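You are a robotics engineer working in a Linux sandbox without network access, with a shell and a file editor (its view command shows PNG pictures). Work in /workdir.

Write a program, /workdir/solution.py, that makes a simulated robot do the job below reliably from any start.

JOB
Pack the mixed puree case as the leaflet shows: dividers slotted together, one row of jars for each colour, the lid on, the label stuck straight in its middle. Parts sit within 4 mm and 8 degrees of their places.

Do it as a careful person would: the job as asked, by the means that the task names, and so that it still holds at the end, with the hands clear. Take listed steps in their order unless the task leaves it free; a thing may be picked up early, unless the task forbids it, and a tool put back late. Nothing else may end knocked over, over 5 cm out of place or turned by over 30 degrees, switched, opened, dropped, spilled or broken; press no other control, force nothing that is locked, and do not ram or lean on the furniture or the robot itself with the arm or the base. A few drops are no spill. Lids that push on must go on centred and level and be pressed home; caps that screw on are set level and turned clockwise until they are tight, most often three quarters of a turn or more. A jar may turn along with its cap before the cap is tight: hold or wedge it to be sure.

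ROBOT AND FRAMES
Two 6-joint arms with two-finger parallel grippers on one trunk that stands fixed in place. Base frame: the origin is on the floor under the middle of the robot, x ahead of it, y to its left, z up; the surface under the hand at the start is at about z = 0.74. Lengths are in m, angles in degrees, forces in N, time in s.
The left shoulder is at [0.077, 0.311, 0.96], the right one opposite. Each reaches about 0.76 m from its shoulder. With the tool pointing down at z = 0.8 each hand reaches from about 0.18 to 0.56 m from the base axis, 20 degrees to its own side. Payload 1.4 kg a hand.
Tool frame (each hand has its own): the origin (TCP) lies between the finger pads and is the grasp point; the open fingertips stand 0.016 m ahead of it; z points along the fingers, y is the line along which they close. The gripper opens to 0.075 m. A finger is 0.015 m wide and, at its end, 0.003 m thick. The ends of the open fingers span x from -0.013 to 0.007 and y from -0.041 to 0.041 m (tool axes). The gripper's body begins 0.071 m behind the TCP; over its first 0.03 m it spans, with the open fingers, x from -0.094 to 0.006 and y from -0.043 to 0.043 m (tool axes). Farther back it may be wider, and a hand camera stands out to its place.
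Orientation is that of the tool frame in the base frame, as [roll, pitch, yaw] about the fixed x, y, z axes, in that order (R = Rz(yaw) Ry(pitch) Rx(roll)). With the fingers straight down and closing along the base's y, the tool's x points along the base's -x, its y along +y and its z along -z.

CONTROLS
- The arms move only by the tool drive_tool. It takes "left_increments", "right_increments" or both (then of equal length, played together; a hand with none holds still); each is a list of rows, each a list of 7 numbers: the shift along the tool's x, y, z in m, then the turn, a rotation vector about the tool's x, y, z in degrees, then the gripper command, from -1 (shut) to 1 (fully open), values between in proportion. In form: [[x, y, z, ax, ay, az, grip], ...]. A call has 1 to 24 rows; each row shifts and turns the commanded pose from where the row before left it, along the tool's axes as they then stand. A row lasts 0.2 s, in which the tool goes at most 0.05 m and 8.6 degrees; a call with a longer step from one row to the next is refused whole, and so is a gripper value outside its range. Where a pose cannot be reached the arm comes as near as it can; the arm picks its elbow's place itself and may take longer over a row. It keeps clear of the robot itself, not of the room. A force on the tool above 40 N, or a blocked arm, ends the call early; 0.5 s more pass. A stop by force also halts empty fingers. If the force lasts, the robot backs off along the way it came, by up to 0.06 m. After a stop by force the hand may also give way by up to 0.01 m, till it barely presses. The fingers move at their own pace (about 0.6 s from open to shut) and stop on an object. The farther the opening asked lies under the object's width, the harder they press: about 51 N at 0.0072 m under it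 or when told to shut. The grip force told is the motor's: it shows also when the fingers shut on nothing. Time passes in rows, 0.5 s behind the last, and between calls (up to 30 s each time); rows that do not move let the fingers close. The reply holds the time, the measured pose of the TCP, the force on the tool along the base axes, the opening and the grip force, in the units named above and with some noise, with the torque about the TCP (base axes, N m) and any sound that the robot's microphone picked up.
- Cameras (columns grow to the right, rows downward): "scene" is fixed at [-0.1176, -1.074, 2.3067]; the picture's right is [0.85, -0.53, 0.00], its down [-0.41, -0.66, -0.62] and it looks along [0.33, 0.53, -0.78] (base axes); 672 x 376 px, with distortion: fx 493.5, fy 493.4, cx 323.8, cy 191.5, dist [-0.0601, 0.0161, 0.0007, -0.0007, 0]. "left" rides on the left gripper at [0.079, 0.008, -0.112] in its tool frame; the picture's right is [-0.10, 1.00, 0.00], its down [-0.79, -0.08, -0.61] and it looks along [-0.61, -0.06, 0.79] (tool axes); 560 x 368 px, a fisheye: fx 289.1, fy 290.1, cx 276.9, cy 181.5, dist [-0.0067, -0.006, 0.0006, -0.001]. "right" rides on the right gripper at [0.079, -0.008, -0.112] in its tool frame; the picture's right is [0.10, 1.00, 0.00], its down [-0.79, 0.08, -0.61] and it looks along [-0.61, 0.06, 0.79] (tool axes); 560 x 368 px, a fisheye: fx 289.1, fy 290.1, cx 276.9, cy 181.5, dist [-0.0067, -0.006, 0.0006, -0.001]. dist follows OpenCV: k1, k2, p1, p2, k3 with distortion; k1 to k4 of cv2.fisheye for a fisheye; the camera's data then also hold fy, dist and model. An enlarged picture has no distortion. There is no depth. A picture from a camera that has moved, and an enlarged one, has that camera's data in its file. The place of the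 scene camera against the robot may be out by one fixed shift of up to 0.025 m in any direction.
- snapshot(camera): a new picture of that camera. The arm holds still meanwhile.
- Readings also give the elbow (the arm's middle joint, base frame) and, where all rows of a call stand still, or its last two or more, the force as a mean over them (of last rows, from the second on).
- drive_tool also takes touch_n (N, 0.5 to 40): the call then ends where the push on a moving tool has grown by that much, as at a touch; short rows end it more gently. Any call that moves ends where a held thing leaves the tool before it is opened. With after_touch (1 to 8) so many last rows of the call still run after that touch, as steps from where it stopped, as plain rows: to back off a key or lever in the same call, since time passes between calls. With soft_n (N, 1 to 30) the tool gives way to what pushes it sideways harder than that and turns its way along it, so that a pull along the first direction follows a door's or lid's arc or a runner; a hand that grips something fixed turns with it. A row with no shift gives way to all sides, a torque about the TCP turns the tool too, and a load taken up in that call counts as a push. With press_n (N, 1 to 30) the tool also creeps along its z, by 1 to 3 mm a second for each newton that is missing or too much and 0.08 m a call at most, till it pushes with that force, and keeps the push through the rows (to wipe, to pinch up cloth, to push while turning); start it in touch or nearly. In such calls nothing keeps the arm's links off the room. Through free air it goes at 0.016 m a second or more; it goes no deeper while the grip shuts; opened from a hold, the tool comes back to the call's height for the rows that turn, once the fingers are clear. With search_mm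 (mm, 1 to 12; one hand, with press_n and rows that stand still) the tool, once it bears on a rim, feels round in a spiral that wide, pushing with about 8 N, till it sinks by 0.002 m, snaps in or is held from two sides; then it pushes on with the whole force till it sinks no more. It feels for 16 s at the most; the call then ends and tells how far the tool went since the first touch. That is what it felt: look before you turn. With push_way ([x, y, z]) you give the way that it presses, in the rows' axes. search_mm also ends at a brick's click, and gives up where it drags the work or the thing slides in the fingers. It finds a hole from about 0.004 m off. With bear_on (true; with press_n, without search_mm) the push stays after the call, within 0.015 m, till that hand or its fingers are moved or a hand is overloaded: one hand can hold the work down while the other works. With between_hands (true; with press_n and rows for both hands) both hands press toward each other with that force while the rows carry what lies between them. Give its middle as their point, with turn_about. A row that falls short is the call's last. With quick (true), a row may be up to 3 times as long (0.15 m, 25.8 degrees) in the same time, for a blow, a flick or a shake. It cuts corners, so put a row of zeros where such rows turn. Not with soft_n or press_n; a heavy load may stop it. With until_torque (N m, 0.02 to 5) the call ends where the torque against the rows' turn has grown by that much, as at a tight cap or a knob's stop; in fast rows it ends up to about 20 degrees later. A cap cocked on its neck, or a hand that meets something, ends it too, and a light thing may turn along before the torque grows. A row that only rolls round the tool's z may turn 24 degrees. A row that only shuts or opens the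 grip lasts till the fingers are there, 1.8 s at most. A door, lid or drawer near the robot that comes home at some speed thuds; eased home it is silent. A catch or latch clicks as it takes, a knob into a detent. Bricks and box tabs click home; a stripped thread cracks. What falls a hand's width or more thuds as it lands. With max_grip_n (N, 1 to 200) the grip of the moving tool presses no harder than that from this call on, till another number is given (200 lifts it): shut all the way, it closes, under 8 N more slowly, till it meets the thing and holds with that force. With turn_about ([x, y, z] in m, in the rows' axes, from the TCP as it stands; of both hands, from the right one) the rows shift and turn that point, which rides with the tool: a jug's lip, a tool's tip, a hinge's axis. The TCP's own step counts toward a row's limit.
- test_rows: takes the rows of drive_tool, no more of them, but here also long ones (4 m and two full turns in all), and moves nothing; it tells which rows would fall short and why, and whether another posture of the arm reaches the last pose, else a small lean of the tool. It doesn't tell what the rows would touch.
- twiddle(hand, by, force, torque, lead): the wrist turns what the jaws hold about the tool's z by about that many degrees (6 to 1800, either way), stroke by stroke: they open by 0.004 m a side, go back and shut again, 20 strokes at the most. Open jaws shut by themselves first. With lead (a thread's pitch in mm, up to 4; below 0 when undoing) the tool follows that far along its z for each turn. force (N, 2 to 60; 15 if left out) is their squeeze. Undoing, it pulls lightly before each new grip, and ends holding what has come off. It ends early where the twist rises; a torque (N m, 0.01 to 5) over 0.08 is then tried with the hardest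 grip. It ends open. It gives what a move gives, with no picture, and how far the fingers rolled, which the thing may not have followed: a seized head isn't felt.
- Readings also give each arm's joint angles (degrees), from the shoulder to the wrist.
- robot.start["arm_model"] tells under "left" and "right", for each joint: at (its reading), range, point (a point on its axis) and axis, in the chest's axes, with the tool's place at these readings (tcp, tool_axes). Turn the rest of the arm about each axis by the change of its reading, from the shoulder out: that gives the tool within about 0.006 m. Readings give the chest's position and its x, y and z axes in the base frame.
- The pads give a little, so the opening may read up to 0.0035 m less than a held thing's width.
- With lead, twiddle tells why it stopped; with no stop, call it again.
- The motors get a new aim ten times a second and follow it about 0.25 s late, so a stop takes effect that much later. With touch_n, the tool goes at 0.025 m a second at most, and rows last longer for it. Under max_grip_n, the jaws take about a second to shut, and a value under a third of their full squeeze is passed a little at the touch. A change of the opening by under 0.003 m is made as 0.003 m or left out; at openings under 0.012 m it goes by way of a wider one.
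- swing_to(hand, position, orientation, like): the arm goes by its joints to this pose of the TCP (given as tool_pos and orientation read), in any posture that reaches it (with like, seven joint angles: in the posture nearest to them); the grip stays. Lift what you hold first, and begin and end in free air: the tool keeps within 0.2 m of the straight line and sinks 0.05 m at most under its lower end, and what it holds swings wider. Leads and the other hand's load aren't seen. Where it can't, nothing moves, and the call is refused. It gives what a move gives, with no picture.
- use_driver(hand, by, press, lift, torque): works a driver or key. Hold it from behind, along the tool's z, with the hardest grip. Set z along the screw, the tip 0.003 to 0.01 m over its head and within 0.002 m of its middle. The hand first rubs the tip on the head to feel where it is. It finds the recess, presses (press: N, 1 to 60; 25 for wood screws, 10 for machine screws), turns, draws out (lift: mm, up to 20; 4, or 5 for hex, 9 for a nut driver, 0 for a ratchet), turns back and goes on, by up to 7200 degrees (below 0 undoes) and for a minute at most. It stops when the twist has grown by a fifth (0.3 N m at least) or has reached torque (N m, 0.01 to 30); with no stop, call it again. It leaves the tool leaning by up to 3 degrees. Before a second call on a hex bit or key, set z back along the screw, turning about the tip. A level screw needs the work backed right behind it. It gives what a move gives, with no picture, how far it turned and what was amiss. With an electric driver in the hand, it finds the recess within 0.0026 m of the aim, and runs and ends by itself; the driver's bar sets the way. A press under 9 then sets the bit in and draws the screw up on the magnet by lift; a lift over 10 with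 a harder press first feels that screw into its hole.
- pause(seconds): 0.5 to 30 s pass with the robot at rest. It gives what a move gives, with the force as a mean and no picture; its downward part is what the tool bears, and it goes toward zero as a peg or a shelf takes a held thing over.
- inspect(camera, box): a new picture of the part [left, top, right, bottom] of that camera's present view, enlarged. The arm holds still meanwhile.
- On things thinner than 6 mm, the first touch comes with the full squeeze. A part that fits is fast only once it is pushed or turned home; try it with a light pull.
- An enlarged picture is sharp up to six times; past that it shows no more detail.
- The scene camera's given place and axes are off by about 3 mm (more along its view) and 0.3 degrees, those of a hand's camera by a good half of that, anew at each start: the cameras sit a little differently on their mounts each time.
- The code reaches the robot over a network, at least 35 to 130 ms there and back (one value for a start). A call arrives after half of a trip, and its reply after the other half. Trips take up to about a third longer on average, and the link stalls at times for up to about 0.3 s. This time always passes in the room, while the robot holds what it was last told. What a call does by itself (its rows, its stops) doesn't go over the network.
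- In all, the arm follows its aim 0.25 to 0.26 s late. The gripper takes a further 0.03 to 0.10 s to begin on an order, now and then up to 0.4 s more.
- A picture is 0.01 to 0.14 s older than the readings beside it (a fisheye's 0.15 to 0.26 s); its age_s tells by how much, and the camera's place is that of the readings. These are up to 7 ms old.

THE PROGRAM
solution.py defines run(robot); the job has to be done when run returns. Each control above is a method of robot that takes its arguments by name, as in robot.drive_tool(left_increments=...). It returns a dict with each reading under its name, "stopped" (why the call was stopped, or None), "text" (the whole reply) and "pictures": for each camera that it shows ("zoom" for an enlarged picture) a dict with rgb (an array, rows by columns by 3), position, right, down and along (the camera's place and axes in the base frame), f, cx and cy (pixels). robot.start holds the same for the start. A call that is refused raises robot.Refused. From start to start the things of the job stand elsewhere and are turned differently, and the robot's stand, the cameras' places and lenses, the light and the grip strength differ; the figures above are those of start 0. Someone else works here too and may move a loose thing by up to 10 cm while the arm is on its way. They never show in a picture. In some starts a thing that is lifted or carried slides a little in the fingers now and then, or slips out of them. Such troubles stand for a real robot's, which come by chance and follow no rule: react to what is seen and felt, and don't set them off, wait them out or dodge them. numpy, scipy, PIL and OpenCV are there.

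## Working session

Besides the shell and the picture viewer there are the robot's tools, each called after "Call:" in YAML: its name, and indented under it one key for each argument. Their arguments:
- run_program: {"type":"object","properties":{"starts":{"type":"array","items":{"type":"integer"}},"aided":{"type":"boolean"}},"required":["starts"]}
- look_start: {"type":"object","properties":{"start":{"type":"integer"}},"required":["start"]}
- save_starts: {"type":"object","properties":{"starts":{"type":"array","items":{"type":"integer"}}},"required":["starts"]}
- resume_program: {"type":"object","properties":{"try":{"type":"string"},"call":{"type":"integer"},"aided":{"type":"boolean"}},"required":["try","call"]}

Start 0 reads:
clock: 0.0
left_tool_pos: [0.2695, 0.4595, 1.0113]
left_orientation: [179.6, -0.3, -179.5]
left_wrist_force: [0.6, 0.1, 0.7]
left_torque: [0.01, 0.03, -0.04]
left_opening: 0.075
left_grip_force: 0.0
left_joint angles: [-32.0, 6.4, 0.0, 90.8, 82.9, 90.5, -31.4]
left_elbow: [0.1021, 0.3259, 1.2219]
right_tool_pos: [0.3392, -0.1995, 0.9745]
right_orientation: [179.5, -0.4, -179.6]
right_wrist_force: [0.2, 0.0, -0.2]
right_torque: [0.02, -0.03, -0.05]
right_opening: 0.075
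right_grip_force: 0.0
right_joint angles: [17.0, 14.7, 0.0, 89.2, 76.2, 89.4, 16.6]
right_elbow: [0.1431, -0.2748, 1.2149]
chest position: [-0.0, 0.0002, 0.96]
chest axes: [[1.0, 0.0, 0.0], [0.0, 1.0, 0.0], [0.0, 0.0, 1.0]]
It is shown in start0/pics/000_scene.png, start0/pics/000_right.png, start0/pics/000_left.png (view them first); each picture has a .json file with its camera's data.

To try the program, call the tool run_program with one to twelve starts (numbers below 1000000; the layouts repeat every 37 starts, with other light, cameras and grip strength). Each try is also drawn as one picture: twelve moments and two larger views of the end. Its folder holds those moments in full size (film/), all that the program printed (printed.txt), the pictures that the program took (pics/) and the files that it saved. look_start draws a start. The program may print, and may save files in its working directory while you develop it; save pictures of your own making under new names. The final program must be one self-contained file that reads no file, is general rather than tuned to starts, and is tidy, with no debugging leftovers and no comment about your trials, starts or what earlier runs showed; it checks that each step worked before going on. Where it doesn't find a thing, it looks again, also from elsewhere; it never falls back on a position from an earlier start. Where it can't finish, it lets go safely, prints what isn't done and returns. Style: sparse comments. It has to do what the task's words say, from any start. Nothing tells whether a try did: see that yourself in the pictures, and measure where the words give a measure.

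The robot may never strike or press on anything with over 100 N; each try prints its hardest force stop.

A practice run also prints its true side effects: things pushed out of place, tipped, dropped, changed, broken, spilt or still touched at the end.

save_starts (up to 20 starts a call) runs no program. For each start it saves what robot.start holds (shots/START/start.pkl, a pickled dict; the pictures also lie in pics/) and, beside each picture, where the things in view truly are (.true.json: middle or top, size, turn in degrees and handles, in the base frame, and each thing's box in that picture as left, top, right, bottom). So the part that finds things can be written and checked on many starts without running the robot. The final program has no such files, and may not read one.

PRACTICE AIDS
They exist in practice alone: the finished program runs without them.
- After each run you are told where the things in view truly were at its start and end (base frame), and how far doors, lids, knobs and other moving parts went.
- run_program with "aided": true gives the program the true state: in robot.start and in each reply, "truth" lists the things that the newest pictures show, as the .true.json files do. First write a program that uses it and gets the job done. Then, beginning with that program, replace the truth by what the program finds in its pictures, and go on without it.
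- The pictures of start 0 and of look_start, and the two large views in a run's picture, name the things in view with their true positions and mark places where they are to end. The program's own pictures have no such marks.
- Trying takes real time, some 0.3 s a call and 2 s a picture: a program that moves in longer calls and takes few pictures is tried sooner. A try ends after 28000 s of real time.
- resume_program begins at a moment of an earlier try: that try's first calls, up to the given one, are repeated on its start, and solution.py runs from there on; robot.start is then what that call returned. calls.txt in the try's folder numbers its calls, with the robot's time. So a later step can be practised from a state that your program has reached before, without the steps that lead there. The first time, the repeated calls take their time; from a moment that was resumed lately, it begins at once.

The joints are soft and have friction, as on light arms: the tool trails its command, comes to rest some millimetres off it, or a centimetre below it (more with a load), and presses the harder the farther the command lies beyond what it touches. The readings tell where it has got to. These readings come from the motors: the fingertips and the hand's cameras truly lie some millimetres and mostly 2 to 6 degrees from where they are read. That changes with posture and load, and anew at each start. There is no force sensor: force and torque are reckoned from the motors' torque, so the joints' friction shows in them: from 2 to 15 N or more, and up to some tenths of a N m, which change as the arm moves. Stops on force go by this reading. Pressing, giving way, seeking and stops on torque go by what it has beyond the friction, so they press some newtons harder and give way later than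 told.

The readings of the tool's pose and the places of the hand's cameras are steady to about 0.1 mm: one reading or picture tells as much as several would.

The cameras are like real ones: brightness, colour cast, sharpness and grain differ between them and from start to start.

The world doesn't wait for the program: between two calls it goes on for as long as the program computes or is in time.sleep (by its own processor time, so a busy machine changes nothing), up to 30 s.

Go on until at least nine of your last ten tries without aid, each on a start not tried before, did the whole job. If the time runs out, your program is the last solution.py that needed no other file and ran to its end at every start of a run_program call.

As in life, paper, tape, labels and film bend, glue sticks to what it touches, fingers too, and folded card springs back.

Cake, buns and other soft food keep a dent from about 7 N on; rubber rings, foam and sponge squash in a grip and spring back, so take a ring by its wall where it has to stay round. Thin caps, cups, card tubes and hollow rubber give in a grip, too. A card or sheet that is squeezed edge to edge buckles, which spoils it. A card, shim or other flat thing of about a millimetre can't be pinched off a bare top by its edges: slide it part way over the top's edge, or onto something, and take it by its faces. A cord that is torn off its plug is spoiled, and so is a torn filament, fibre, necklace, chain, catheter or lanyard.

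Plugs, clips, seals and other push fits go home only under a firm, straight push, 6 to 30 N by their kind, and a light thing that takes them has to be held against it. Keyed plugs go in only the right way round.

```bash
cd /workdir; ls -laR . | head -50; cat start0/pics/*.json; nproc; free -g; python3 -c "import cv2, numpy, scipy; print(cv2.__version__, numpy.__version__, scipy.__version__)"; pip list 2>/dev/null
```

```text
.:
total 16
drwxr-xr-x  4 agent agent 4096 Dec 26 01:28 .
drwxr-xr-x 22 root  root  4096 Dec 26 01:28 ..
drwxr-xr-x  2 agent agent 4096 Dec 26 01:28 pics
drwxr-xr-x  3 agent agent 4096 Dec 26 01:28 start0

./pics:
total 8
drwxr-xr-x 2 agent agent 4096 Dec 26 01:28 .
drwxr-xr-x 4 agent agent 4096 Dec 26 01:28 ..

./start0:
total 12
drwxr-xr-x 3 agent agent 4096 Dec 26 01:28 .
drwxr-xr-x 4 agent agent 4096 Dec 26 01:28 ..
drwxr-xr-x 2 agent agent 4096 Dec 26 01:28 pics

./start0/pics:
total 984
drwxr-xr-x 2 agent agent   4096 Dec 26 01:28 .
drwxr-xr-x 3 agent agent   4096 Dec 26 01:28 ..
-rw-r--r-- 1 agent agent    273 Jan  1  1970 000_left.json
-rw-r--r-- 1 agent agent 312083 Jan  1  1970 000_left.png
-rw-r--r-- 1 agent agent    272 Jan  1  1970 000_right.json
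-rw-r--r-- 1 agent agent 321524 Jan  1  1970 000_right.png
-rw-r--r-- 1 agent agent    277 Jan  1  1970 000_scene.json
-rw-r--r-- 1 agent agent 344545 Jan  1  1970 000_scene.png
{"position": [0.1909, 0.4659, 1.1237], "right": [0.0892, 0.996, 0.0066], "down": [0.7912, -0.0749, 0.6069], "along": [0.605, -0.0489, -0.7947], "f": 289.1, "cx": 276.9, "cy": 181.5, "fy": 290.1, "dist": [-0.0067, -0.006, 0.0006, -0.001], "model": "fisheye", "age_s": 0.224}{"position": [0.2611, -0.2092, 1.0872], "right": [-0.104, 0.9945, 0.011], "down": [0.7909, 0.076, 0.6072], "along": [0.6031, 0.0719, -0.7944], "f": 289.1, "cx": 276.9, "cy": 181.5, "fy": 290.1, "dist": [-0.0067, -0.006, 0.0006, -0.001], "model": "fisheye", "age_s": 0.229}{"position": [-0.1176, -1.074, 2.3067], "right": [0.8475, -0.5308, 0.0], "down": [-0.4149, -0.6625, -0.6236], "along": [0.331, 0.5285, -0.7817], "f": 493.5, "cx": 323.8, "cy": 191.5, "fy": 493.4, "dist": [-0.0601, 0.0161, 0.0007, -0.0007, 0], "model": "radial", "age_s": 0.108}2
               total        used        free      shared  buff/cache   available
Mem:               3           0           3           0           0           3
Swap:              0           0           0
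4.12.0 2.3.5 1.16.1
```

View /workdir/start0/pics/000_scene.png

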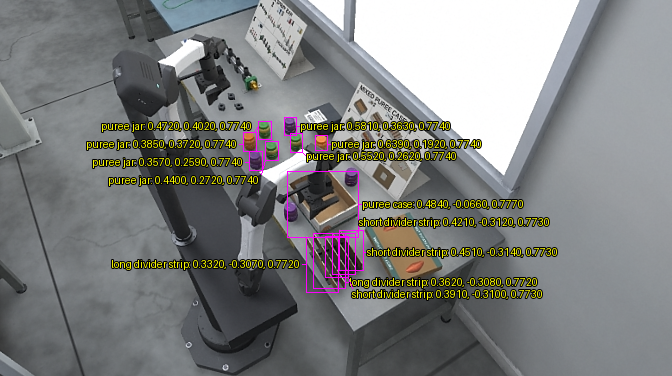

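View /workdir/start0/pics/000_right.png

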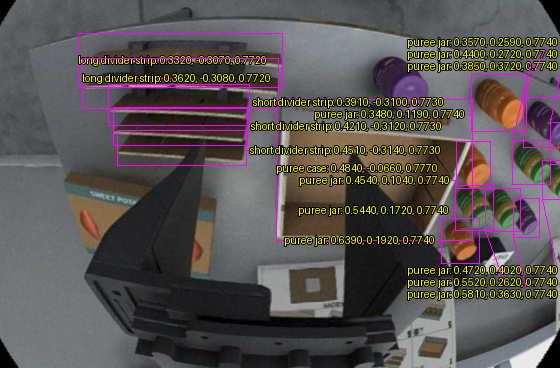

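View /workdir/start0/pics/000_left.png

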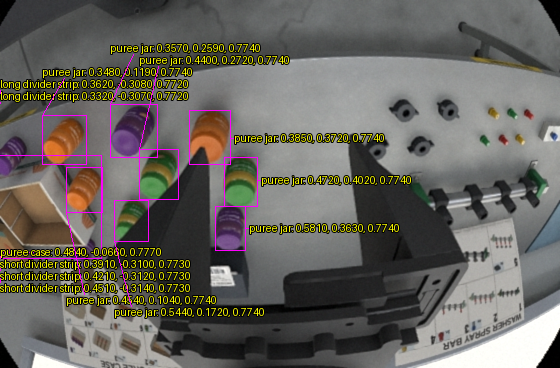

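Call:
save_starts:
  starts: [0,1,2,3,4,5,6,7,8,9,10,11,12,13,14,15,16,17,18,19]

```text
shots/0: start.pkl, pics/000_scene.true.json, pics/000_right.true.json, pics/000_left.true.json
shots/1: start.pkl, pics/000_scene.true.json, pics/000_right.true.json, pics/000_left.true.json
shots/2: start.pkl, pics/000_scene.true.json, pics/000_right.true.json, pics/000_left.true.json
shots/3: start.pkl, pics/000_scene.true.json, pics/000_right.true.json, pics/000_left.true.json
shots/4: start.pkl, pics/000_scene.true.json, pics/000_right.true.json, pics/000_left.true.json
shots/5: start.pkl, pics/000_scene.true.json, pics/000_right.true.json, pics/000_left.true.json
shots/6: start.pkl, pics/000_scene.true.json, pics/000_right.true.json, pics/000_left.true.json
shots/7: start.pkl, pics/000_scene.true.json, pics/000_right.true.json, pics/000_left.true.json
shots/8: start.pkl, pics/000_scene.true.json, pics/000_right.true.json, pics/000_left.true.json
shots/9: start.pkl, pics/000_scene.true.json, pics/000_right.true.json, pics/000_left.true.json
shots/10: start.pkl, pics/000_scene.true.json, pics/000_right.true.json, pics/000_left.true.json
shots/11: start.pkl, pics/000_scene.true.json, pics/000_right.true.json, pics/000_left.true.json
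shots/12: start.pkl, pics/000_scene.true.json, pics/000_right.true.json, pics/000_left.true.json
shots/13: start.pkl, pics/000_scene.true.json, pics/000_right.true.json, pics/000_left.true.json
shots/14: start.pkl, pics/000_scene.true.json, pics/000_right.true.json, pics/000_left.true.json
shots/15: start.pkl, pics/000_scene.true.json, pics/000_right.true.json, pics/000_left.true.json
shots/16: start.pkl, pics/000_scene.true.json, pics/000_right.true.json, pics/000_left.true.json
shots/17: start.pkl, pics/000_scene.true.json, pics/000_right.true.json, pics/000_left.true.json
shots/18: start.pkl, pics/000_scene.true.json, pics/000_right.true.json, pics/000_left.true.json
shots/19: start.pkl, pics/000_scene.true.json, pics/000_right.true.json, pics/000_left.true.json
```

```bash
cd /workdir; ls shots/0/pics; cat shots/0/pics/000_scene.true.json; echo; python3 -c "
import pickle
d=pickle.load(open('shots/0/start.pkl','rb'))
for k,v in d.items():
    if k=='pictures':
        for c,p in v.items(): print(c,{a:(b if a!='rgb' else b.shape) for a,b in p.items()})
    else: print(k,repr(v))
"
```

```text
000_left.json
000_left.png
000_left.true.json
000_right.json
000_right.png
000_right.true.json
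000_scene.json
000_scene.png
000_scene.true.json
{"time_s": 0.0, "things": [{"name": "puree case", "centre": [0.484, -0.066, 0.777], "size": [0.241, 0.176, 0.075], "yaw": -89.0, "tilt": 0, "foot_top_z": [0.74, 0.815], "box": [287, 171, 358, 237]}, {"name": "long divider strip", "centre": [0.332, -0.307, 0.772], "size": [0.23, 0.003, 0.048], "yaw": -94.0, "tilt": 0, "foot_top_z": [0.748, 0.796], "box": [306, 237, 338, 292]}, {"name": "long divider strip", "centre": [0.362, -0.308, 0.772], "size": [0.23, 0.003, 0.048], "yaw": -94.0, "tilt": 0, "foot_top_z": [0.748, 0.796], "box": [313, 233, 345, 288]}, {"name": "short divider strip", "centre": [0.391, -0.31, 0.773], "size": [0.165, 0.003, 0.05], "yaw": -94.0, "tilt": 0, "foot_top_z": [0.748, 0.798], "box": [325, 236, 348, 277]}, {"name": "short divider strip", "centre": [0.421, -0.312, 0.773], "size": [0.165, 0.003, 0.05], "yaw": -94.0, "tilt": 0, "foot_top_z": [0.748, 0.798], "box": [332, 233, 355, 274]}, {"name": "short divider strip", "centre": [0.451, -0.314, 0.773], "size": [0.165, 0.003, 0.05], "yaw": -94.0, "tilt": 0, "foot_top_z": [0.748, 0.798], "box": [339, 230, 363, 270]}, {"name": "puree jar", "centre": [0.385, 0.372, 0.774], "size": [0.052, 0.051, 0.068], "yaw": 77.0, "tilt": 0, "foot_top_z": [0.74, 0.808], "box": [243, 132, 256, 151]}, {"name": "puree jar", "centre": [0.639, 0.192, 0.774], "size": [0.052, 0.051, 0.068], "yaw": -55.0, "tilt": 0, "foot_top_z": [0.74, 0.808], "box": [315, 135, 327, 150]}, {"name": "puree jar", "centre": [0.348, 0.119, 0.774], "size": [0.052, 0.051, 0.068], "yaw": -125.0, "tilt": 0, "foot_top_z": [0.74, 0.808]}, {"name": "puree jar", "centre": [0.454, 0.104, 0.774], "size": [0.052, 0.051, 0.068], "yaw": -73.0, "tilt": 0, "foot_top_z": [0.74, 0.808]}, {"name": "puree jar", "centre":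 [0.472, 0.402, 0.774], "size": [0.052, 0.051, 0.068], "yaw": -42.0, "tilt": 0, "foot_top_z": [0.74, 0.808], "box": [258, 121, 271, 139]}, {"name": "puree jar", "centre": [0.552, 0.262, 0.774], "size": [0.052, 0.051, 0.068], "yaw": 167.0, "tilt": 0, "foot_top_z": [0.74, 0.808], "box": [290, 133, 302, 152]}, {"name": "puree jar", "centre": [0.44, 0.272, 0.774], "size": [0.052, 0.051, 0.068], "yaw": 44.0, "tilt": 0, "foot_top_z": [0.74, 0.808], "box": [265, 141, 278, 160]}, {"name": "puree jar", "centre": [0.544, 0.172, 0.774], "size": [0.052, 0.051, 0.068], "yaw": -94.0, "tilt": 0, "foot_top_z": [0.74, 0.808]}, {"name": "puree jar", "centre": [0.581, 0.363, 0.774], "size": [0.052, 0.051, 0.068], "yaw": 158.0, "tilt": 0, "foot_top_z": [0.74, 0.808], "box": [284, 117, 296, 135]}, {"name": "puree jar", "centre": [0.357, 0.259, 0.774], "size": [0.052, 0.051, 0.068], "yaw": 7.0, "tilt": 0, "foot_top_z": [0.74, 0.808], "box": [249, 151, 262, 170]}]}
stopped None
text 'clock: 0.0\nleft_tool_pos: [0.2695, 0.4595, 1.0113]\nleft_orientation: [179.6, -0.3, -179.5]\nleft_wrist_force: [0.6, 0.1, 0.7]\nleft_torque: [0.01, 0.03, -0.04]\nleft_opening: 0.075\nleft_grip_force: 0.0\nleft_joint angles: [-32.0, 6.4, 0.0, 90.8, 82.9, 90.5, -31.4]\nleft_elbow: [0.1021, 0.3259, 1.2219]\nright_tool_pos: [0.3392, -0.1995, 0.9745]\nright_orientation: [179.5, -0.4, -179.6]\nright_wrist_force: [0.2, 0.0, -0.2]\nright_torque: [0.02, -0.03, -0.05]\nright_opening: 0.075\nright_grip_force: 0.0\nright_joint angles: [17.0, 14.7, 0.0, 89.2, 76.2, 89.4, 16.6]\nright_elbow: [0.1431, -0.2748, 1.2149]\nchest position: [-0.0, 0.0002, 0.96]\nchest axes: [[1.0, 0.0, 0.0], [0.0, 1.0, 0.0], [0.0, 0.0, 1.0]]'
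clock 0.0
left_tool_pos [0.2695, 0.4595, 1.0113]
left_orientation [179.6, -0.3, -179.5]
left_wrist_force [0.6, 0.1, 0.7]
left_torque [0.01, 0.03, -0.04]
left_opening 0.075
left_grip_force 0.0
left_joint angles [-32.0, 6.4, 0.0, 90.8, 82.9, 90.5, -31.4]
left_elbow [0.1021, 0.3259, 1.2219]
right_tool_pos [0.3392, -0.1995, 0.9745]
right_orientation [179.5, -0.4, -179.6]
right_wrist_force [0.2, 0.0, -0.2]
right_torque [0.02, -0.03, -0.05]
right_opening 0.075
right_grip_force 0.0
right_joint angles [17.0, 14.7, 0.0, 89.2, 76.2, 89.4, 16.6]
right_elbow [0.1431, -0.2748, 1.2149]
chest position [-0.0, 0.0002, 0.96]
chest axes [[1.0, 0.0, 0.0], [0.0, 1.0, 0.0], [0.0, 0.0, 1.0]]
scene {'position': array([-0.1176, -1.074 ,  2.3067]), 'right': array([ 0.8475, -0.5308,  0.    ]), 'down': array([-0.4149, -0.6625, -0.6236]), 'along': array([ 0.331 ,  0.5285, -0.7817]), 'f': 493.5, 'cx': 323.8, 'cy': 191.5, 'fy': 493.4, 'dist': array([-0.0601,  0.0161,  0.0007, -0.0007,  0.    ]), 'model': 'radial', 'age_s': 0.108, 'rgb': (376, 672, 3)}
right {'position': array([ 0.2611, -0.2092,  1.0872]), 'right': array([-0.104 ,  0.9945,  0.011 ]), 'down': array([0.7909, 0.076 , 0.6072]), 'along': array([ 0.6031,  0.0719, -0.7944]), 'f': 289.1, 'cx': 276.9, 'cy': 181.5, 'fy': 290.1, 'dist': array([-0.0067, -0.006 ,  0.0006, -0.001 ]), 'model': 'fisheye', 'age_s': 0.229, 'rgb': (368, 560, 3)}
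left {'position': array([0.1909, 0.4659, 1.1237]), 'right': array([0.0892, 0.996 , 0.0066]), 'down': array([ 0.7912, -0.0749,  0.6069]), 'along': array([ 0.605 , -0.0489, -0.7947]), 'f': 289.1, 'cx': 276.9, 'cy': 181.5, 'fy': 290.1, 'dist': array([-0.0067, -0.006 ,  0.0006, -0.001 ]), 'model': 'fisheye', 'age_s': 0.224, 'rgb': (368, 560, 3)}
arm_model {'left': {'at': [-31.99, 6.35, 0.0, 90.81, 82.89, 90.47, -31.44], 'range': [[-148.0, 173.0], [-88.0, 118.0], [0.0, 0.0], [2.0, 175.0], [-88.0, 88.0], [2.0, 178.0], [-118.0, 118.0]], 'point': [[0.06, 0.3, -0.0409], [0.077, 0.3106, 0.0], [0.077, 0.3106, 0.0], [0.1018, 0.3261, 0.2624], [0.3143, 0.4588, 0.2914], [0.3477, 0.4797, 0.2173], [0.314, 0.459, 0.1821]], 'axis': [[0.0, 0.0, -1.0], [-0.5298, 0.8481, 0.0], [0.0, 0.0, 0.0], [-0.5298, 0.8481, 0.0], [-0.5298, 0.8481, 0.0], [0.8481, 0.5298, -0.0009], [0.0051, -0.0065, 1.0]], 'slides': [False, False, False, False, False, False, False], 'tcp': [0.2694, 0.4595, 0.0513], 'tool_axes': [[-0.9999, -0.0096, 0.005], [-0.0096, 0.9999, 0.0065], [-0.0051, 0.0065, -1.0]]}, 'right': {'at': [17.01, 14.71, 0.0, 89.23, 76.24, 89.38, 16.57], 'range': [[-148.0, 173.0], [-88.0, 118.0], [0.0, 0.0], [2.0, 175.0], [-88.0, 88.0], [2.0, 178.0], [-118.0, 118.0]], 'point': [[0.06, -0.3, -0.0409], [0.0791, -0.2941, 0.0], [0.0791, -0.2941, 0.0], [0.1432, -0.2745, 0.2553], [0.3844, -0.2007, 0.2545], [0.422, -0.1893, 0.1804], [0.384, -0.2005, 0.1452]], 'axis': [[0.0, 0.0, 1.0], [-0.2925, 0.9563, 0.0], [0.0, 0.0, 0.0], [-0.2925, 0.9563, 0.0], [-0.2925, 0.9563, 0.0], [-0.9563, -0.2925, 0.0032], [-0.0063, 0.0094, -0.9999]], 'slides': [False, False, False, False, False, False, False], 'tcp': [0.3392, -0.1996, 0.0145], 'tool_axes': [[-1.0, -0.0077, 0.0062], [-0.0077, 0.9999, 0.0094], [-0.0063, 0.0094, -0.9999]]}}
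```

```bash
cd /workdir; python3 -c "
import json,glob,pickle
for s in range(20):
    seen={}
    for c in ['scene','left','right']:
        for t in json.load(open(f'shots/{s}/pics/000_{c}.true.json'))['things']:
            seen[(t['name'],tuple(t['centre']))]=t
    d=pickle.load(open(f'shots/{s}/start.pkl','rb'))
    print('---',s,d['left_tool_pos'],d['right_tool_pos'],d['pictures']['scene']['position'],d['chest position'])
    jars=[]
    for (n,c),t in seen.items():
        if n=='puree jar': jars.append(c[:2])
        else: print('  ',n,c,t['size'],t['yaw'],t['foot_top_z'], {k:v for k,v in t.items() if k not in('name','centre','size','yaw','foot_top_z','box','tilt')})
    print('   jars',len(jars),jars)
"; python3 -c "
from PIL import Image
ims=[Image.open(f'/workdir/shots/{s}/pics/000_scene.png') for s in range(12)]
W=Image.new('RGB',(672*3,376*4))
for i,im in enumerate(ims): W.paste(im,((i%3)*672,(i//3)*376))
W.save('/tmp/m.png')"
```

```text
--- 0 [0.2695, 0.4595, 1.0113] [0.3392, -0.1995, 0.9745] [-0.1176 -1.074   2.3067] [-0.0, 0.0002, 0.96]
   puree case (0.484, -0.066, 0.777) [0.241, 0.176, 0.075] -89.0 [0.74, 0.815] {}
   long divider strip (0.332, -0.307, 0.772) [0.23, 0.003, 0.048] -94.0 [0.748, 0.796] {}
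   long divider strip (0.362, -0.308, 0.772) [0.23, 0.003, 0.048] -94.0 [0.748, 0.796] {}
   short divider strip (0.391, -0.31, 0.773) [0.165, 0.003, 0.05] -94.0 [0.748, 0.798] {}
   short divider strip (0.421, -0.312, 0.773) [0.165, 0.003, 0.05] -94.0 [0.748, 0.798] {}
   short divider strip (0.451, -0.314, 0.773) [0.165, 0.003, 0.05] -94.0 [0.748, 0.798] {}
   jars 10 [(0.385, 0.372), (0.639, 0.192), (0.348, 0.119), (0.454, 0.104), (0.472, 0.402), (0.552, 0.262), (0.44, 0.272), (0.544, 0.172), (0.581, 0.363), (0.357, 0.259)]
--- 1 [0.2752, 0.4476, 0.9734] [0.2922, -0.1589, 0.9978] [ 0.0538 -0.8613  1.4353] [0.0001, 0.0001, 0.96]
   puree case (0.477, -0.153, 0.777) [0.241, 0.176, 0.075] 179.0 [0.74, 0.815] {}
   long divider strip (0.248, -0.398, 0.772) [0.23, 0.003, 0.048] -89.0 [0.748, 0.796] {}
   long divider strip (0.278, -0.397, 0.772) [0.23, 0.003, 0.048] -89.0 [0.748, 0.796] {}
   short divider strip (0.308, -0.397, 0.773) [0.165, 0.003, 0.05] -89.0 [0.748, 0.798] {}
   short divider strip (0.338, -0.396, 0.773) [0.165, 0.003, 0.05] -89.0 [0.748, 0.798] {}
   short divider strip (0.368, -0.396, 0.773) [0.165, 0.003, 0.05] -89.0 [0.748, 0.798] {}
   jars 10 [(0.261, 0.265), (0.39, 0.066), (0.445, 0.169), (0.26, -0.019), (0.415, 0.437), (0.551, 0.062), (0.336, 0.167), (0.299, 0.075), (0.428, 0.311), (0.28, 0.402)]
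--- 2 [0.268, 0.4581, 0.9715] [0.3103, -0.117, 0.9749] [-0.47    1.2695  1.826 ] [-0.0, -0.0003, 0.96]
   puree case (0.474, -0.023, 0.777) [0.241, 0.176, 0.075] -94.0 [0.74, 0.815] {}
   long divider strip (0.353, -0.338, 0.772) [0.23, 0.003, 0.048] -102.0 [0.748, 0.796] {}
   long divider strip (0.382, -0.344, 0.772) [0.23, 0.003, 0.048] -102.0 [0.748, 0.796] {}
   short divider strip (0.411, -0.35, 0.773) [0.165, 0.003, 0.05] -102.0 [0.748, 0.798] {}
   short divider strip (0.441, -0.356, 0.773) [0.165, 0.003, 0.05] -102.0 [0.748, 0.798] {}
   short divider strip (0.47, -0.362, 0.773) [0.165, 0.003, 0.05] -102.0 [0.748, 0.798] {}
   jars 10 [(0.483, 0.519), (0.416, 0.231), (0.543, 0.31), (0.412, 0.437), (0.655, 0.216), (0.504, 0.225), (0.385, 0.151), (0.534, 0.404), (0.669, 0.506), (0.654, -0.137)]
--- 3 [0.2913, 0.4212, 0.9743] [0.2868, -0.1693, 1.0078] [ 0.0597 -1.373   2.0387] [-0.0, -0.0, 0.9599]
   puree case (0.563, -0.067, 0.777) [0.241, 0.176, 0.075] -2.0 [0.74, 0.815] {}
   long divider strip (0.34, -0.339, 0.772) [0.23, 0.003, 0.048] -96.0 [0.748, 0.796] {}
   long divider strip (0.369, -0.343, 0.772) [0.23, 0.003, 0.048] -96.0 [0.748, 0.796] {}
   short divider strip (0.399, -0.346, 0.773) [0.165, 0.003, 0.05] -96.0 [0.748, 0.798] {}
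   short divider strip (0.429, -0.35, 0.773) [0.165, 0.003, 0.05] -96.0 [0.748, 0.798] {}
   short divider strip (0.459, -0.353, 0.773) [0.165, 0.003, 0.05] -96.0 [0.748, 0.798] {}
   jars 10 [(0.552, 0.255), (0.528, 0.348), (0.365, -0.15), (0.44, 0.12), (0.477, 0.255), (0.628, 0.085), (0.528, 0.099), (0.417, 0.501), (0.626, 0.173), (0.353, 0.219)]
--- 4 [0.2971, 0.1528, 1.0238] [0.2998, -0.1412, 0.9758] [-0.7934  1.4714  2.1489] [0.0, 0.0001, 0.96]
   puree case (0.414, -0.052, 0.777) [0.241, 0.176, 0.075] 97.0 [0.74, 0.815] {}
   long divider strip (0.349, -0.312, 0.772) [0.23, 0.003, 0.048] -97.0 [0.748, 0.796] {}
   long divider strip (0.379, -0.316, 0.772) [0.23, 0.003, 0.048] -97.0 [0.748, 0.796] {}
   short divider strip (0.409, -0.32, 0.773) [0.165, 0.003, 0.05] -97.0 [0.748, 0.798] {}
   short divider strip (0.438, -0.324, 0.773) [0.165, 0.003, 0.05] -97.0 [0.748, 0.798] {}
   short divider strip (0.468, -0.328, 0.773) [0.165, 0.003, 0.05] -97.0 [0.748, 0.798] {}
   jars 10 [(0.407, 0.459), (0.506, 0.344), (0.667, 0.195), (0.578, 0.119), (0.66, 0.471), (0.566, 0.224), (0.461, 0.249), (0.434, 0.14), (0.524, 0.423), (0.339, 0.23)]
--- 5 [0.2809, 0.4327, 0.9717] [0.2938, -0.157, 0.9747] [-0.0075 -0.2989  2.231 ] [-0.0001, -0.0, 0.9599]
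   puree case (0.499, -0.073, 0.777) [0.241, 0.176, 0.075] -89.0 [0.74, 0.815] {}
   long divider strip (0.346, -0.315, 0.772) [0.23, 0.003, 0.048] -89.0 [0.748, 0.796] {}
   long divider strip (0.376, -0.315, 0.772) [0.23, 0.003, 0.048] -89.0 [0.748, 0.796] {}
   short divider strip (0.406, -0.314, 0.773) [0.165, 0.003, 0.05] -89.0 [0.748, 0.798] {}
   short divider strip (0.436, -0.314, 0.773) [0.165, 0.003, 0.05] -89.0 [0.748, 0.798] {}
   short divider strip (0.466, -0.313, 0.773) [0.165, 0.003, 0.05] -89.0 [0.748, 0.798] {}
   jars 10 [(0.65, 0.142), (0.367, 0.246), (0.354, -0.092), (0.359, 0.156), (0.465, 0.5), (0.449, 0.117), (0.678, -0.012), (0.378, 0.346), (0.481, 0.389), (0.559, 0.339)]
--- 6 [0.2419, 0.4857, 0.9709] [0.2811, -0.4368, 0.9716] [-0.3753  1.1445  2.078 ] [-0.0001, 0.0, 0.9599]
   puree case (0.447, -0.078, 0.777) [0.241, 0.176, 0.075] -84.0 [0.74, 0.815] {}
   long divider strip (0.324, -0.343, 0.772) [0.23, 0.003, 0.048] -88.0 [0.748, 0.796] {}
   long divider strip (0.354, -0.342, 0.772) [0.23, 0.003, 0.048] -88.0 [0.748, 0.796] {}
   short divider strip (0.384, -0.341, 0.773) [0.165, 0.003, 0.05] -88.0 [0.748, 0.798] {}
   short divider strip (0.414, -0.34, 0.773) [0.165, 0.003, 0.05] -88.0 [0.748, 0.798] {}
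   short divider strip (0.444, -0.338, 0.773) [0.165, 0.003, 0.05] -88.0 [0.748, 0.798] {}
   jars 10 [(0.414, 0.485), (0.506, 0.186), (0.374, 0.313), (0.61, -0.022), (0.294, 0.239), (0.414, 0.206), (0.625, 0.441), (0.292, -0.103), (0.549, 0.388), (0.312, 0.503)]
--- 7 [0.2998, 0.1415, 0.9758] [0.3032, -0.1338, 0.9764] [0.0845 0.7955 1.4879] [0.0, -0.0001, 0.9603]
   puree case (0.356, -0.059, 0.777) [0.241, 0.176, 0.075] -176.0 [0.74, 0.815] {}
   long divider strip (0.263, -0.35, 0.772) [0.23, 0.003, 0.048] -79.0 [0.748, 0.796] {}
   long divider strip (0.293, -0.345, 0.772) [0.23, 0.003, 0.048] -79.0 [0.748, 0.796] {}
   short divider strip (0.322, -0.339, 0.773) [0.165, 0.003, 0.05] -79.0 [0.748, 0.798] {}
   short divider strip (0.352, -0.333, 0.773) [0.165, 0.003, 0.05] -79.0 [0.748, 0.798] {}
   short divider strip (0.381, -0.327, 0.773) [0.165, 0.003, 0.05] -79.0 [0.748, 0.798] {}
   jars 10 [(0.476, 0.328), (0.359, 0.449), (0.307, 0.211), (0.568, -0.131), (0.263, 0.385), (0.317, 0.13), (0.465, 0.235), (0.539, 0.063), (0.455, 0.453), (0.385, 0.351)]
--- 8 [0.2581, 0.4701, 0.9732] [0.3111, -0.1177, 1.0005] [-0.3586  1.9078  2.08  ] [0.0, 0.0, 0.96]
   puree case (0.393, -0.03, 0.777) [0.241, 0.176, 0.075] 162.0 [0.74, 0.815] {}
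   long divider strip (0.296, -0.292, 0.772) [0.23, 0.003, 0.048] -97.0 [0.748, 0.796] {}
   long divider strip (0.325, -0.296, 0.772) [0.23, 0.003, 0.048] -97.0 [0.748, 0.796] {}
   short divider strip (0.355, -0.3, 0.773) [0.165, 0.003, 0.05] -97.0 [0.748, 0.798] {}
   short divider strip (0.385, -0.303, 0.773) [0.165, 0.003, 0.05] -97.0 [0.748, 0.798] {}
   short divider strip (0.415, -0.307, 0.773) [0.165, 0.003, 0.05] -97.0 [0.748, 0.798] {}
   jars 10 [(0.606, 0.069), (0.389, 0.416), (0.308, 0.316), (0.528, 0.213), (0.29, 0.406), (0.465, 0.543), (0.623, 0.21), (0.383, 0.152), (0.536, 0.441), (0.355, 0.507)]
--- 9 [0.3473, 0.2711, 0.9759] [0.319, -0.0957, 0.976] [-0.2013  1.2072  2.086 ] [-0.0001, 0.0001, 0.9599]
   puree case (0.45, -0.073, 0.777) [0.241, 0.176, 0.075] 179.0 [0.74, 0.815] {}
   long divider strip (0.303, -0.356, 0.772) [0.23, 0.003, 0.048] -80.0 [0.748, 0.796] {}
   long divider strip (0.332, -0.351, 0.772) [0.23, 0.003, 0.048] -80.0 [0.748, 0.796] {}
   short divider strip (0.362, -0.346, 0.773) [0.165, 0.003, 0.05] -80.0 [0.748, 0.798] {}
   short divider strip (0.392, -0.341, 0.773) [0.165, 0.003, 0.05] -80.0 [0.748, 0.798] {}
   short divider strip (0.421, -0.336, 0.773) [0.165, 0.003, 0.05] -80.0 [0.748, 0.798] {}
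   jars 10 [(0.501, 0.505), (0.351, 0.226), (0.307, 0.425), (0.646, 0.151), (0.302, 0.337), (0.626, 0.039), (0.464, 0.162), (0.308, 0.096), (0.528, 0.415), (0.46, 0.078)]
--- 10 [0.287, 0.429, 1.0191] [0.318, -0.2315, 0.975] [-0.3005 -1.0016  1.6687] [0.0001, 0.0001, 0.96]
   puree case (0.467, -0.206, 0.777) [0.241, 0.176, 0.075] -86.0 [0.74, 0.815] {}
   long divider strip (0.312, -0.507, 0.772) [0.23, 0.003, 0.048] -88.0 [0.748, 0.796] {}
   long divider strip (0.342, -0.505, 0.772) [0.23, 0.003, 0.048] -88.0 [0.748, 0.796] {}
   short divider strip (0.372, -0.504, 0.773) [0.165, 0.003, 0.05] -88.0 [0.748, 0.798] {}
   short divider strip (0.402, -0.503, 0.773) [0.165, 0.003, 0.05] -88.0 [0.748, 0.798] {}
   short divider strip (0.432, -0.502, 0.773) [0.165, 0.003, 0.05] -88.0 [0.748, 0.798] {}
   jars 10 [(0.521, 0.223), (0.472, 0.025), (0.404, 0.147), (0.652, -0.031), (0.286, 0.358), (0.636, -0.178), (0.519, 0.304), (0.313, -0.216), (0.437, 0.403), (0.354, 0.232)]
--- 11 [0.291, 0.4147, 0.969] [0.3328, -0.2107, 0.9756] [-0.0939 -0.1917  2.2567] [0.0001, 0.0001, 0.9601]
   puree case (0.537, -0.153, 0.777) [0.241, 0.176, 0.075] -96.0 [0.74, 0.815] {}
   long divider strip (0.33, -0.409, 0.772) [0.23, 0.003, 0.048] -94.0 [0.748, 0.796] {}
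   long divider strip (0.36, -0.41, 0.772) [0.23, 0.003, 0.048] -94.0 [0.748, 0.796] {}
   short divider strip (0.39, -0.412, 0.773) [0.165, 0.003, 0.05] -94.0 [0.748, 0.798] {}
   short divider strip (0.42, -0.414, 0.773) [0.165, 0.003, 0.05] -94.0 [0.748, 0.798] {}
   short divider strip (0.45, -0.416, 0.773) [0.165, 0.003, 0.05] -94.0 [0.748, 0.798] {}
   jars 10 [(0.44, 0.421), (0.432, 0.172), (0.305, 0.1), (0.513, 0.069), (0.344, 0.349), (0.604, 0.104), (0.402, 0.043), (0.351, -0.109), (0.496, 0.284), (0.312, 0.186)]
--- 12 [0.2799, 0.4361, 0.9718] [0.2949, -0.1516, 0.9744] [ 0.2495 -0.92    1.5167] [-0.0002, -0.0001, 0.9599]
   puree case (0.456, -0.092, 0.777) [0.241, 0.176, 0.075] -95.0 [0.74, 0.815] {}
   long divider strip (0.294, -0.389, 0.772) [0.23, 0.003, 0.048] -91.0 [0.748, 0.796] {}
   long divider strip (0.324, -0.39, 0.772) [0.23, 0.003, 0.048] -91.0 [0.748, 0.796] {}
   short divider strip (0.354, -0.39, 0.773) [0.165, 0.003, 0.05] -91.0 [0.748, 0.798] {}
   short divider strip (0.384, -0.39, 0.773) [0.165, 0.003, 0.05] -91.0 [0.748, 0.798] {}
   short divider strip (0.414, -0.391, 0.773) [0.165, 0.003, 0.05] -91.0 [0.748, 0.798] {}
   jars 10 [(0.302, 0.212), (0.369, 0.111), (0.31, -0.202), (0.487, 0.088), (0.494, 0.27), (0.324, 0.303), (0.314, 0.402), (0.27, -0.057), (0.414, 0.441), (0.633, 0.065)]
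--- 13 [0.2966, 0.4118, 0.9718] [0.2211, -0.5096, 1.0148] [-0.1237 -1.0174  2.3192] [0.0001, -0.0001, 0.9599]
   puree case (0.584, -0.188, 0.777) [0.241, 0.176, 0.075] -97.0 [0.74, 0.815] {}
   long divider strip (0.394, -0.468, 0.772) [0.23, 0.003, 0.048] -86.0 [0.748, 0.796] {}
   long divider strip (0.424, -0.466, 0.772) [0.23, 0.003, 0.048] -86.0 [0.748, 0.796] {}
   short divider strip (0.454, -0.464, 0.773) [0.165, 0.003, 0.05] -86.0 [0.748, 0.798] {}
   short divider strip (0.484, -0.461, 0.773) [0.165, 0.003, 0.05] -86.0 [0.748, 0.798] {}
   short divider strip (0.514, -0.459, 0.773) [0.165, 0.003, 0.05] -86.0 [0.748, 0.798] {}
   jars 10 [(0.541, 0.273), (0.428, 0.363), (0.511, 0.099), (0.409, -0.258), (0.429, 0.235), (0.639, 0.189), (0.416, 0.15), (0.404, -0.03), (0.746, 0.341), (0.594, 0.075)]
--- 14 [0.2795, 0.1851, 1.0186] [0.2691, -0.0354, 0.9994] [0.0143 0.8385 1.5202] [-0.0, 0.0001, 0.96]
   puree case (0.401, -0.051, 0.777) [0.241, 0.176, 0.075] -88.0 [0.74, 0.815] {}
   long divider strip (0.24, -0.299, 0.772) [0.23, 0.003, 0.048] -100.0 [0.748, 0.796] {}
   long divider strip (0.269, -0.304, 0.772) [0.23, 0.003, 0.048] -100.0 [0.748, 0.796] {}
   short divider strip (0.299, -0.309, 0.773) [0.165, 0.003, 0.05] -100.0 [0.748, 0.798] {}
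   short divider strip (0.328, -0.315, 0.773) [0.165, 0.003, 0.05] -100.0 [0.748, 0.798] {}
   short divider strip (0.358, -0.32, 0.773) [0.165, 0.003, 0.05] -100.0 [0.748, 0.798] {}
   jars 10 [(0.432, 0.235), (0.337, 0.394), (0.287, 0.53), (0.248, -0.021), (0.393, 0.506), (0.605, 0.104), (0.342, 0.314), (0.272, 0.166), (0.447, 0.347), (0.487, 0.491)]
--- 15 [0.3015, 0.1383, 0.9755] [0.2708, -0.4519, 0.9725] [-0.0289  0.981   1.7242] [-0.0003, 0.0001, 0.9598]
   puree case (0.547, -0.121, 0.777) [0.241, 0.176, 0.075] -93.0 [0.74, 0.815] {}
   long divider strip (0.419, -0.418, 0.772) [0.23, 0.003, 0.048] -99.0 [0.748, 0.796] {}
   long divider strip (0.449, -0.422, 0.772) [0.23, 0.003, 0.048] -99.0 [0.748, 0.796] {}
   short divider strip (0.478, -0.427, 0.773) [0.165, 0.003, 0.05] -99.0 [0.748, 0.798] {}
   short divider strip (0.508, -0.432, 0.773) [0.165, 0.003, 0.05] -99.0 [0.748, 0.798] {}
   short divider strip (0.538, -0.436, 0.773) [0.165, 0.003, 0.05] -99.0 [0.748, 0.798] {}
   jars 10 [(0.474, 0.239), (0.586, 0.118), (0.406, 0.394), (0.676, 0.085), (0.395, 0.269), (0.695, -0.021), (0.508, 0.42), (0.401, -0.197), (0.615, 0.29), (0.399, 0.116)]
--- 16 [0.2718, 0.4478, 0.9744] [0.2455, -0.1192, 1.0282] [ 0.1326 -0.939   1.4979] [-0.0, -0.0, 0.9601]
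   puree case (0.499, -0.128, 0.777) [0.241, 0.176, 0.075] -86.0 [0.74, 0.815] {}
   long divider strip (0.339, -0.388, 0.772) [0.23, 0.003, 0.048] -92.0 [0.748, 0.796] {}
   long divider strip (0.369, -0.389, 0.772) [0.23, 0.003, 0.048] -92.0 [0.748, 0.796] {}
   short divider strip (0.399, -0.39, 0.773) [0.165, 0.003, 0.05] -92.0 [0.748, 0.798] {}
   short divider strip (0.429, -0.391, 0.773) [0.165, 0.003, 0.05] -92.0 [0.748, 0.798] {}
   short divider strip (0.459, -0.392, 0.773) [0.165, 0.003, 0.05] -92.0 [0.748, 0.798] {}
   jars 10 [(0.552, 0.279), (0.65, 0.036), (0.35, 0.153), (0.35, -0.061), (0.452, 0.412), (0.556, 0.149), (0.391, 0.254), (0.659, -0.096), (0.58, 0.418), (0.432, 0.1)]
--- 17 [0.3138, 0.1178, 0.9747] [0.2942, -0.1573, 1.0015] [-0.0477 -1.2847  2.1042] [-0.0002, 0.0001, 0.9601]
   puree case (0.452, -0.128, 0.777) [0.241, 0.176, 0.075] -92.0 [0.74, 0.815] {}
   long divider strip (0.349, -0.405, 0.772) [0.23, 0.003, 0.048] -90.0 [0.748, 0.796] {}
   long divider strip (0.379, -0.405, 0.772) [0.23, 0.003, 0.048] -90.0 [0.748, 0.796] {}
   short divider strip (0.409, -0.405, 0.773) [0.165, 0.003, 0.05] -90.0 [0.748, 0.798] {}
   short divider strip (0.439, -0.405, 0.773) [0.165, 0.003, 0.05] -90.0 [0.748, 0.798] {}
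   short divider strip (0.469, -0.405, 0.773) [0.165, 0.003, 0.05] -90.0 [0.748, 0.798] {}
   jars 10 [(0.373, 0.402), (0.593, 0.196), (0.493, 0.168), (0.655, -0.227), (0.454, 0.425), (0.66, -0.008), (0.65, 0.111), (0.338, 0.047), (0.495, 0.282), (0.362, 0.171)]
--- 18 [0.2555, 0.4733, 0.9732] [0.3124, -0.1119, 0.9761] [ 0.0313 -0.7977  1.4209] [0.0001, -0.0001, 0.9599]
   puree case (0.446, -0.048, 0.777) [0.241, 0.176, 0.075] 176.0 [0.74, 0.815] {}
   long divider strip (0.342, -0.352, 0.772) [0.23, 0.003, 0.048] -91.0 [0.748, 0.796] {}
   long divider strip (0.372, -0.353, 0.772) [0.23, 0.003, 0.048] -91.0 [0.748, 0.796] {}
   short divider strip (0.402, -0.354, 0.773) [0.165, 0.003, 0.05] -91.0 [0.748, 0.798] {}
   short divider strip (0.432, -0.354, 0.773) [0.165, 0.003, 0.05] -91.0 [0.748, 0.798] {}
   short divider strip (0.462, -0.355, 0.773) [0.165, 0.003, 0.05] -91.0 [0.748, 0.798] {}
   jars 10 [(0.405, 0.458), (0.573, 0.237), (0.633, 0.121), (0.634, -0.109), (0.361, 0.369), (0.49, 0.212), (0.529, 0.367), (0.369, 0.109), (0.666, 0.433), (0.377, 0.204)]
--- 19 [0.3052, 0.1419, 0.9787] [0.3032, -0.139, 1.0084] [ 0.2115 -0.762   1.6829] [0.0001, 0.0001, 0.9598]
   puree case (0.505, -0.121, 0.777) [0.241, 0.176, 0.075] 177.0 [0.74, 0.815] {}
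   long divider strip (0.287, -0.369, 0.772) [0.23, 0.003, 0.048] -95.0 [0.748, 0.796] {}
   long divider strip (0.317, -0.372, 0.772) [0.23, 0.003, 0.048] -95.0 [0.748, 0.796] {}
   short divider strip (0.346, -0.375, 0.773) [0.165, 0.003, 0.05] -95.0 [0.748, 0.798] {}
   short divider strip (0.376, -0.377, 0.773) [0.165, 0.003, 0.05] -95.0 [0.748, 0.798] {}
   short divider strip (0.406, -0.38, 0.773) [0.165, 0.003, 0.05] -95.0 [0.748, 0.798] {}
   jars 10 [(0.412, 0.294), (0.502, 0.328), (0.313, -0.135), (0.312, -0.012), (0.322, 0.301), (0.392, 0.496), (0.615, 0.398), (0.31, 0.137), (0.394, 0.399), (0.511, 0.156)]
```

View /tmp/m.png

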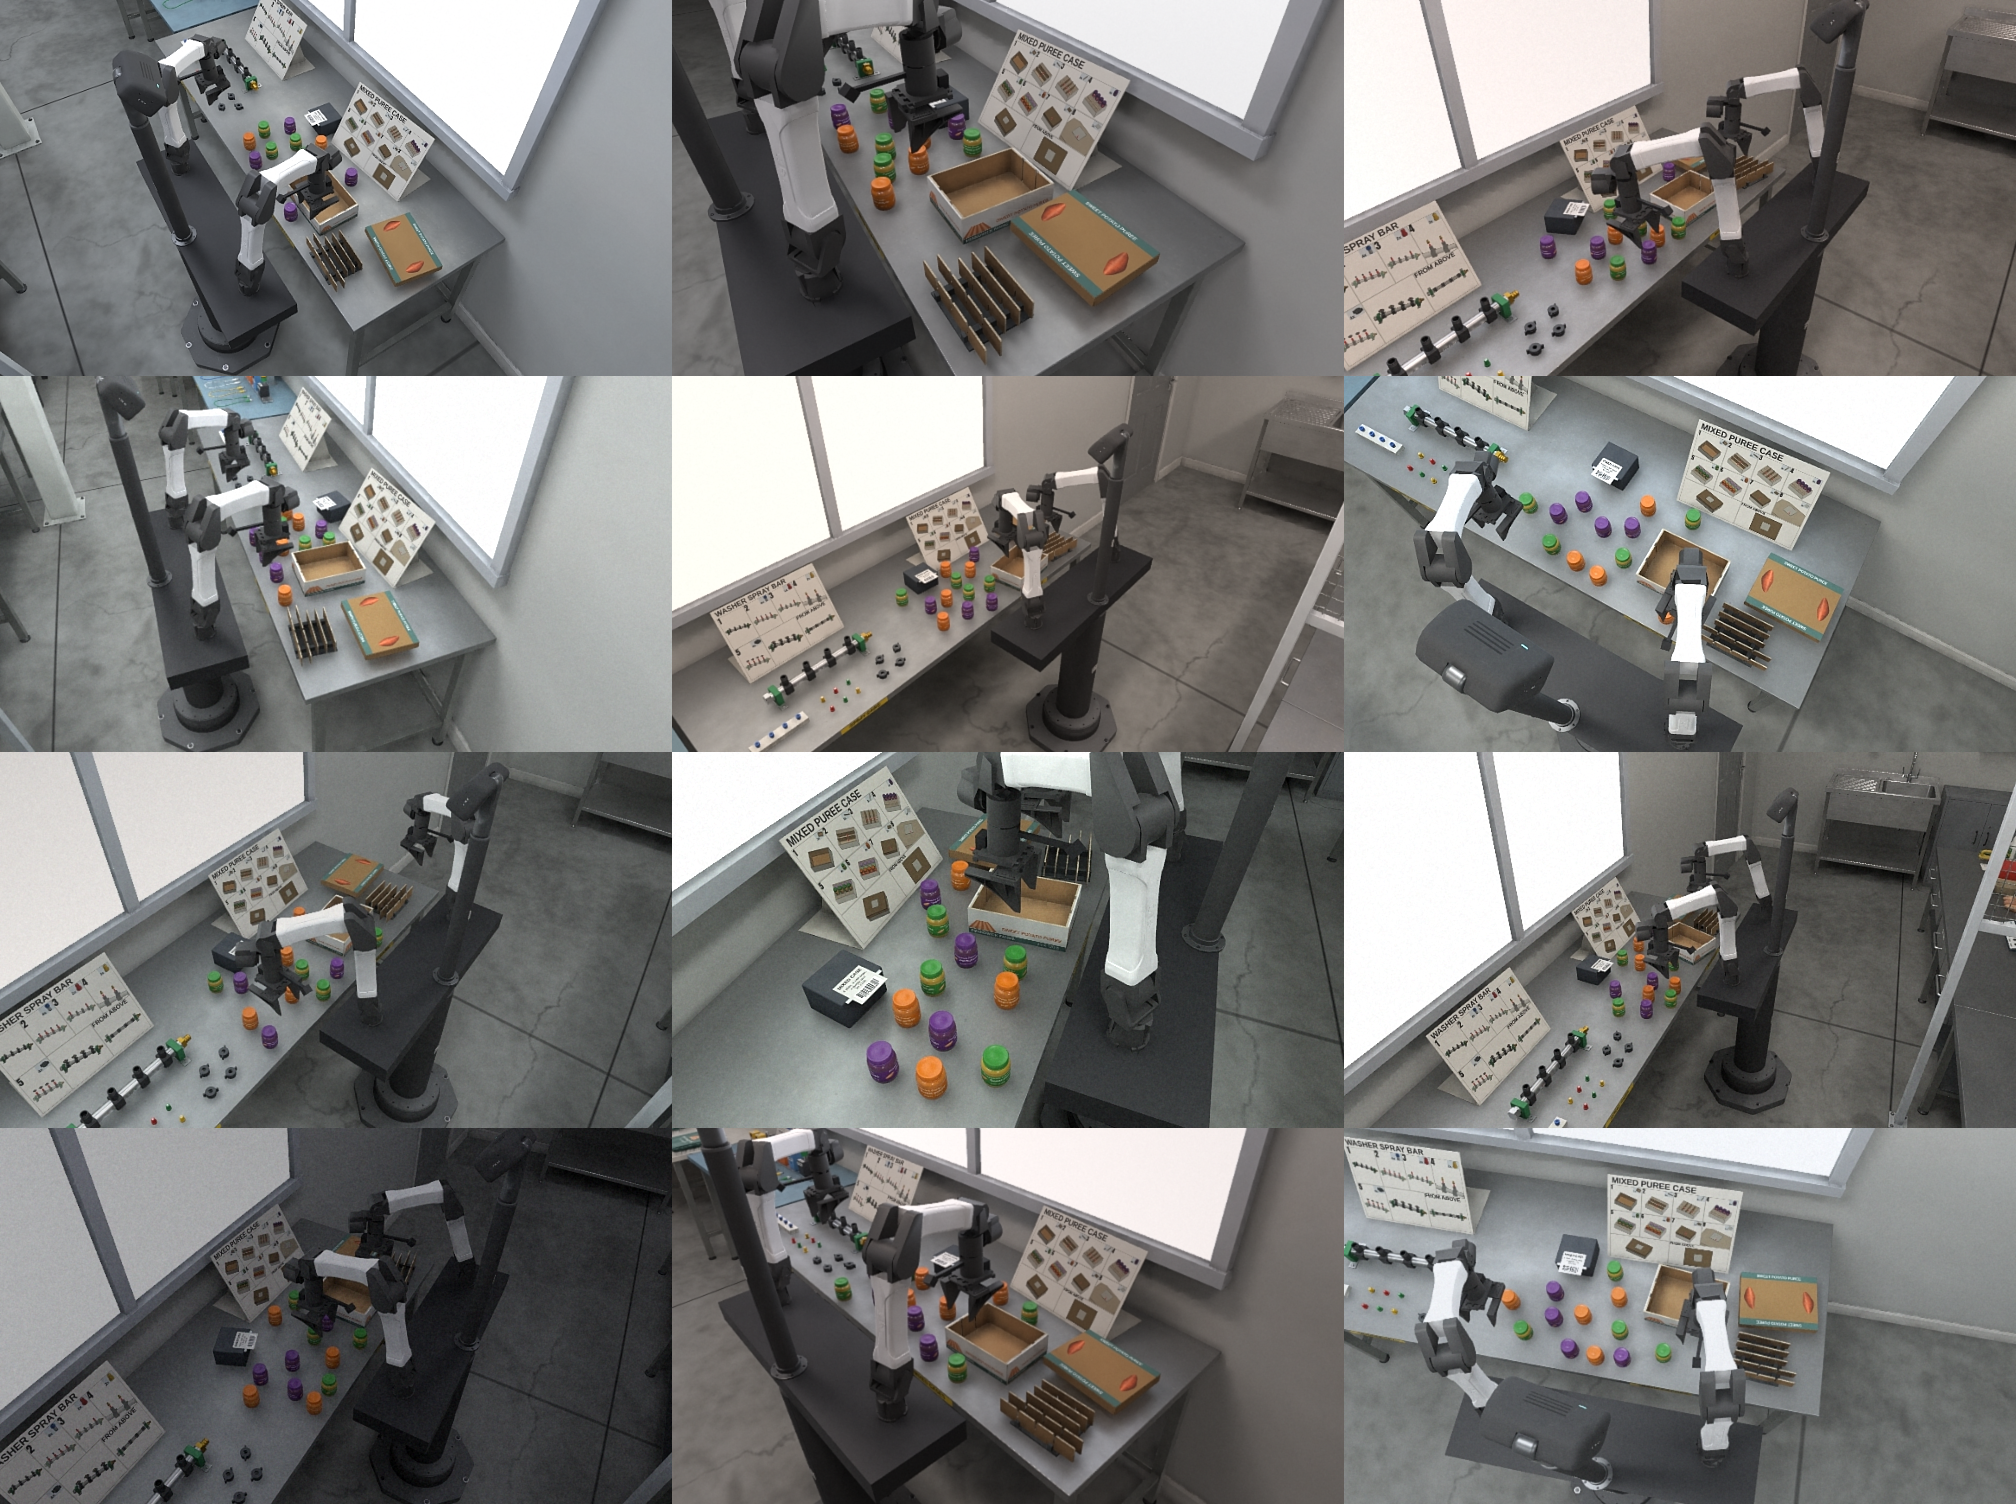

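```bash
cd /workdir; cat > solution.py <<'E'
import numpy as np, time
def run(robot):
    boxes=[(300,20,470,190),(310,30,390,110),(380,50,460,130),(300,90,380,170),(360,110,440,190),(250,140,390,250),(330,180,500,310),(240,240,370,370),(250,80,310,130)]
    for b in boxes:
        r=robot.inspect(camera="scene",box=list(b))
        p=r["pictures"]["zoom"]
        print(b,{k:(v if k!='rgb' else v.shape) for k,v in p.items()})
    print(r["text"])
    r=robot.inspect(camera="right",box=[0,0,280,184])
    p=r["pictures"]["zoom"]
    print({k:(v if k!='rgb' else v.shape) for k,v in p.items()})
    print(r.keys())
    print([x for x in dir(robot) if not x.startswith('_')])
    print(r.get("truth"))
E
```

```text
(no output)
```

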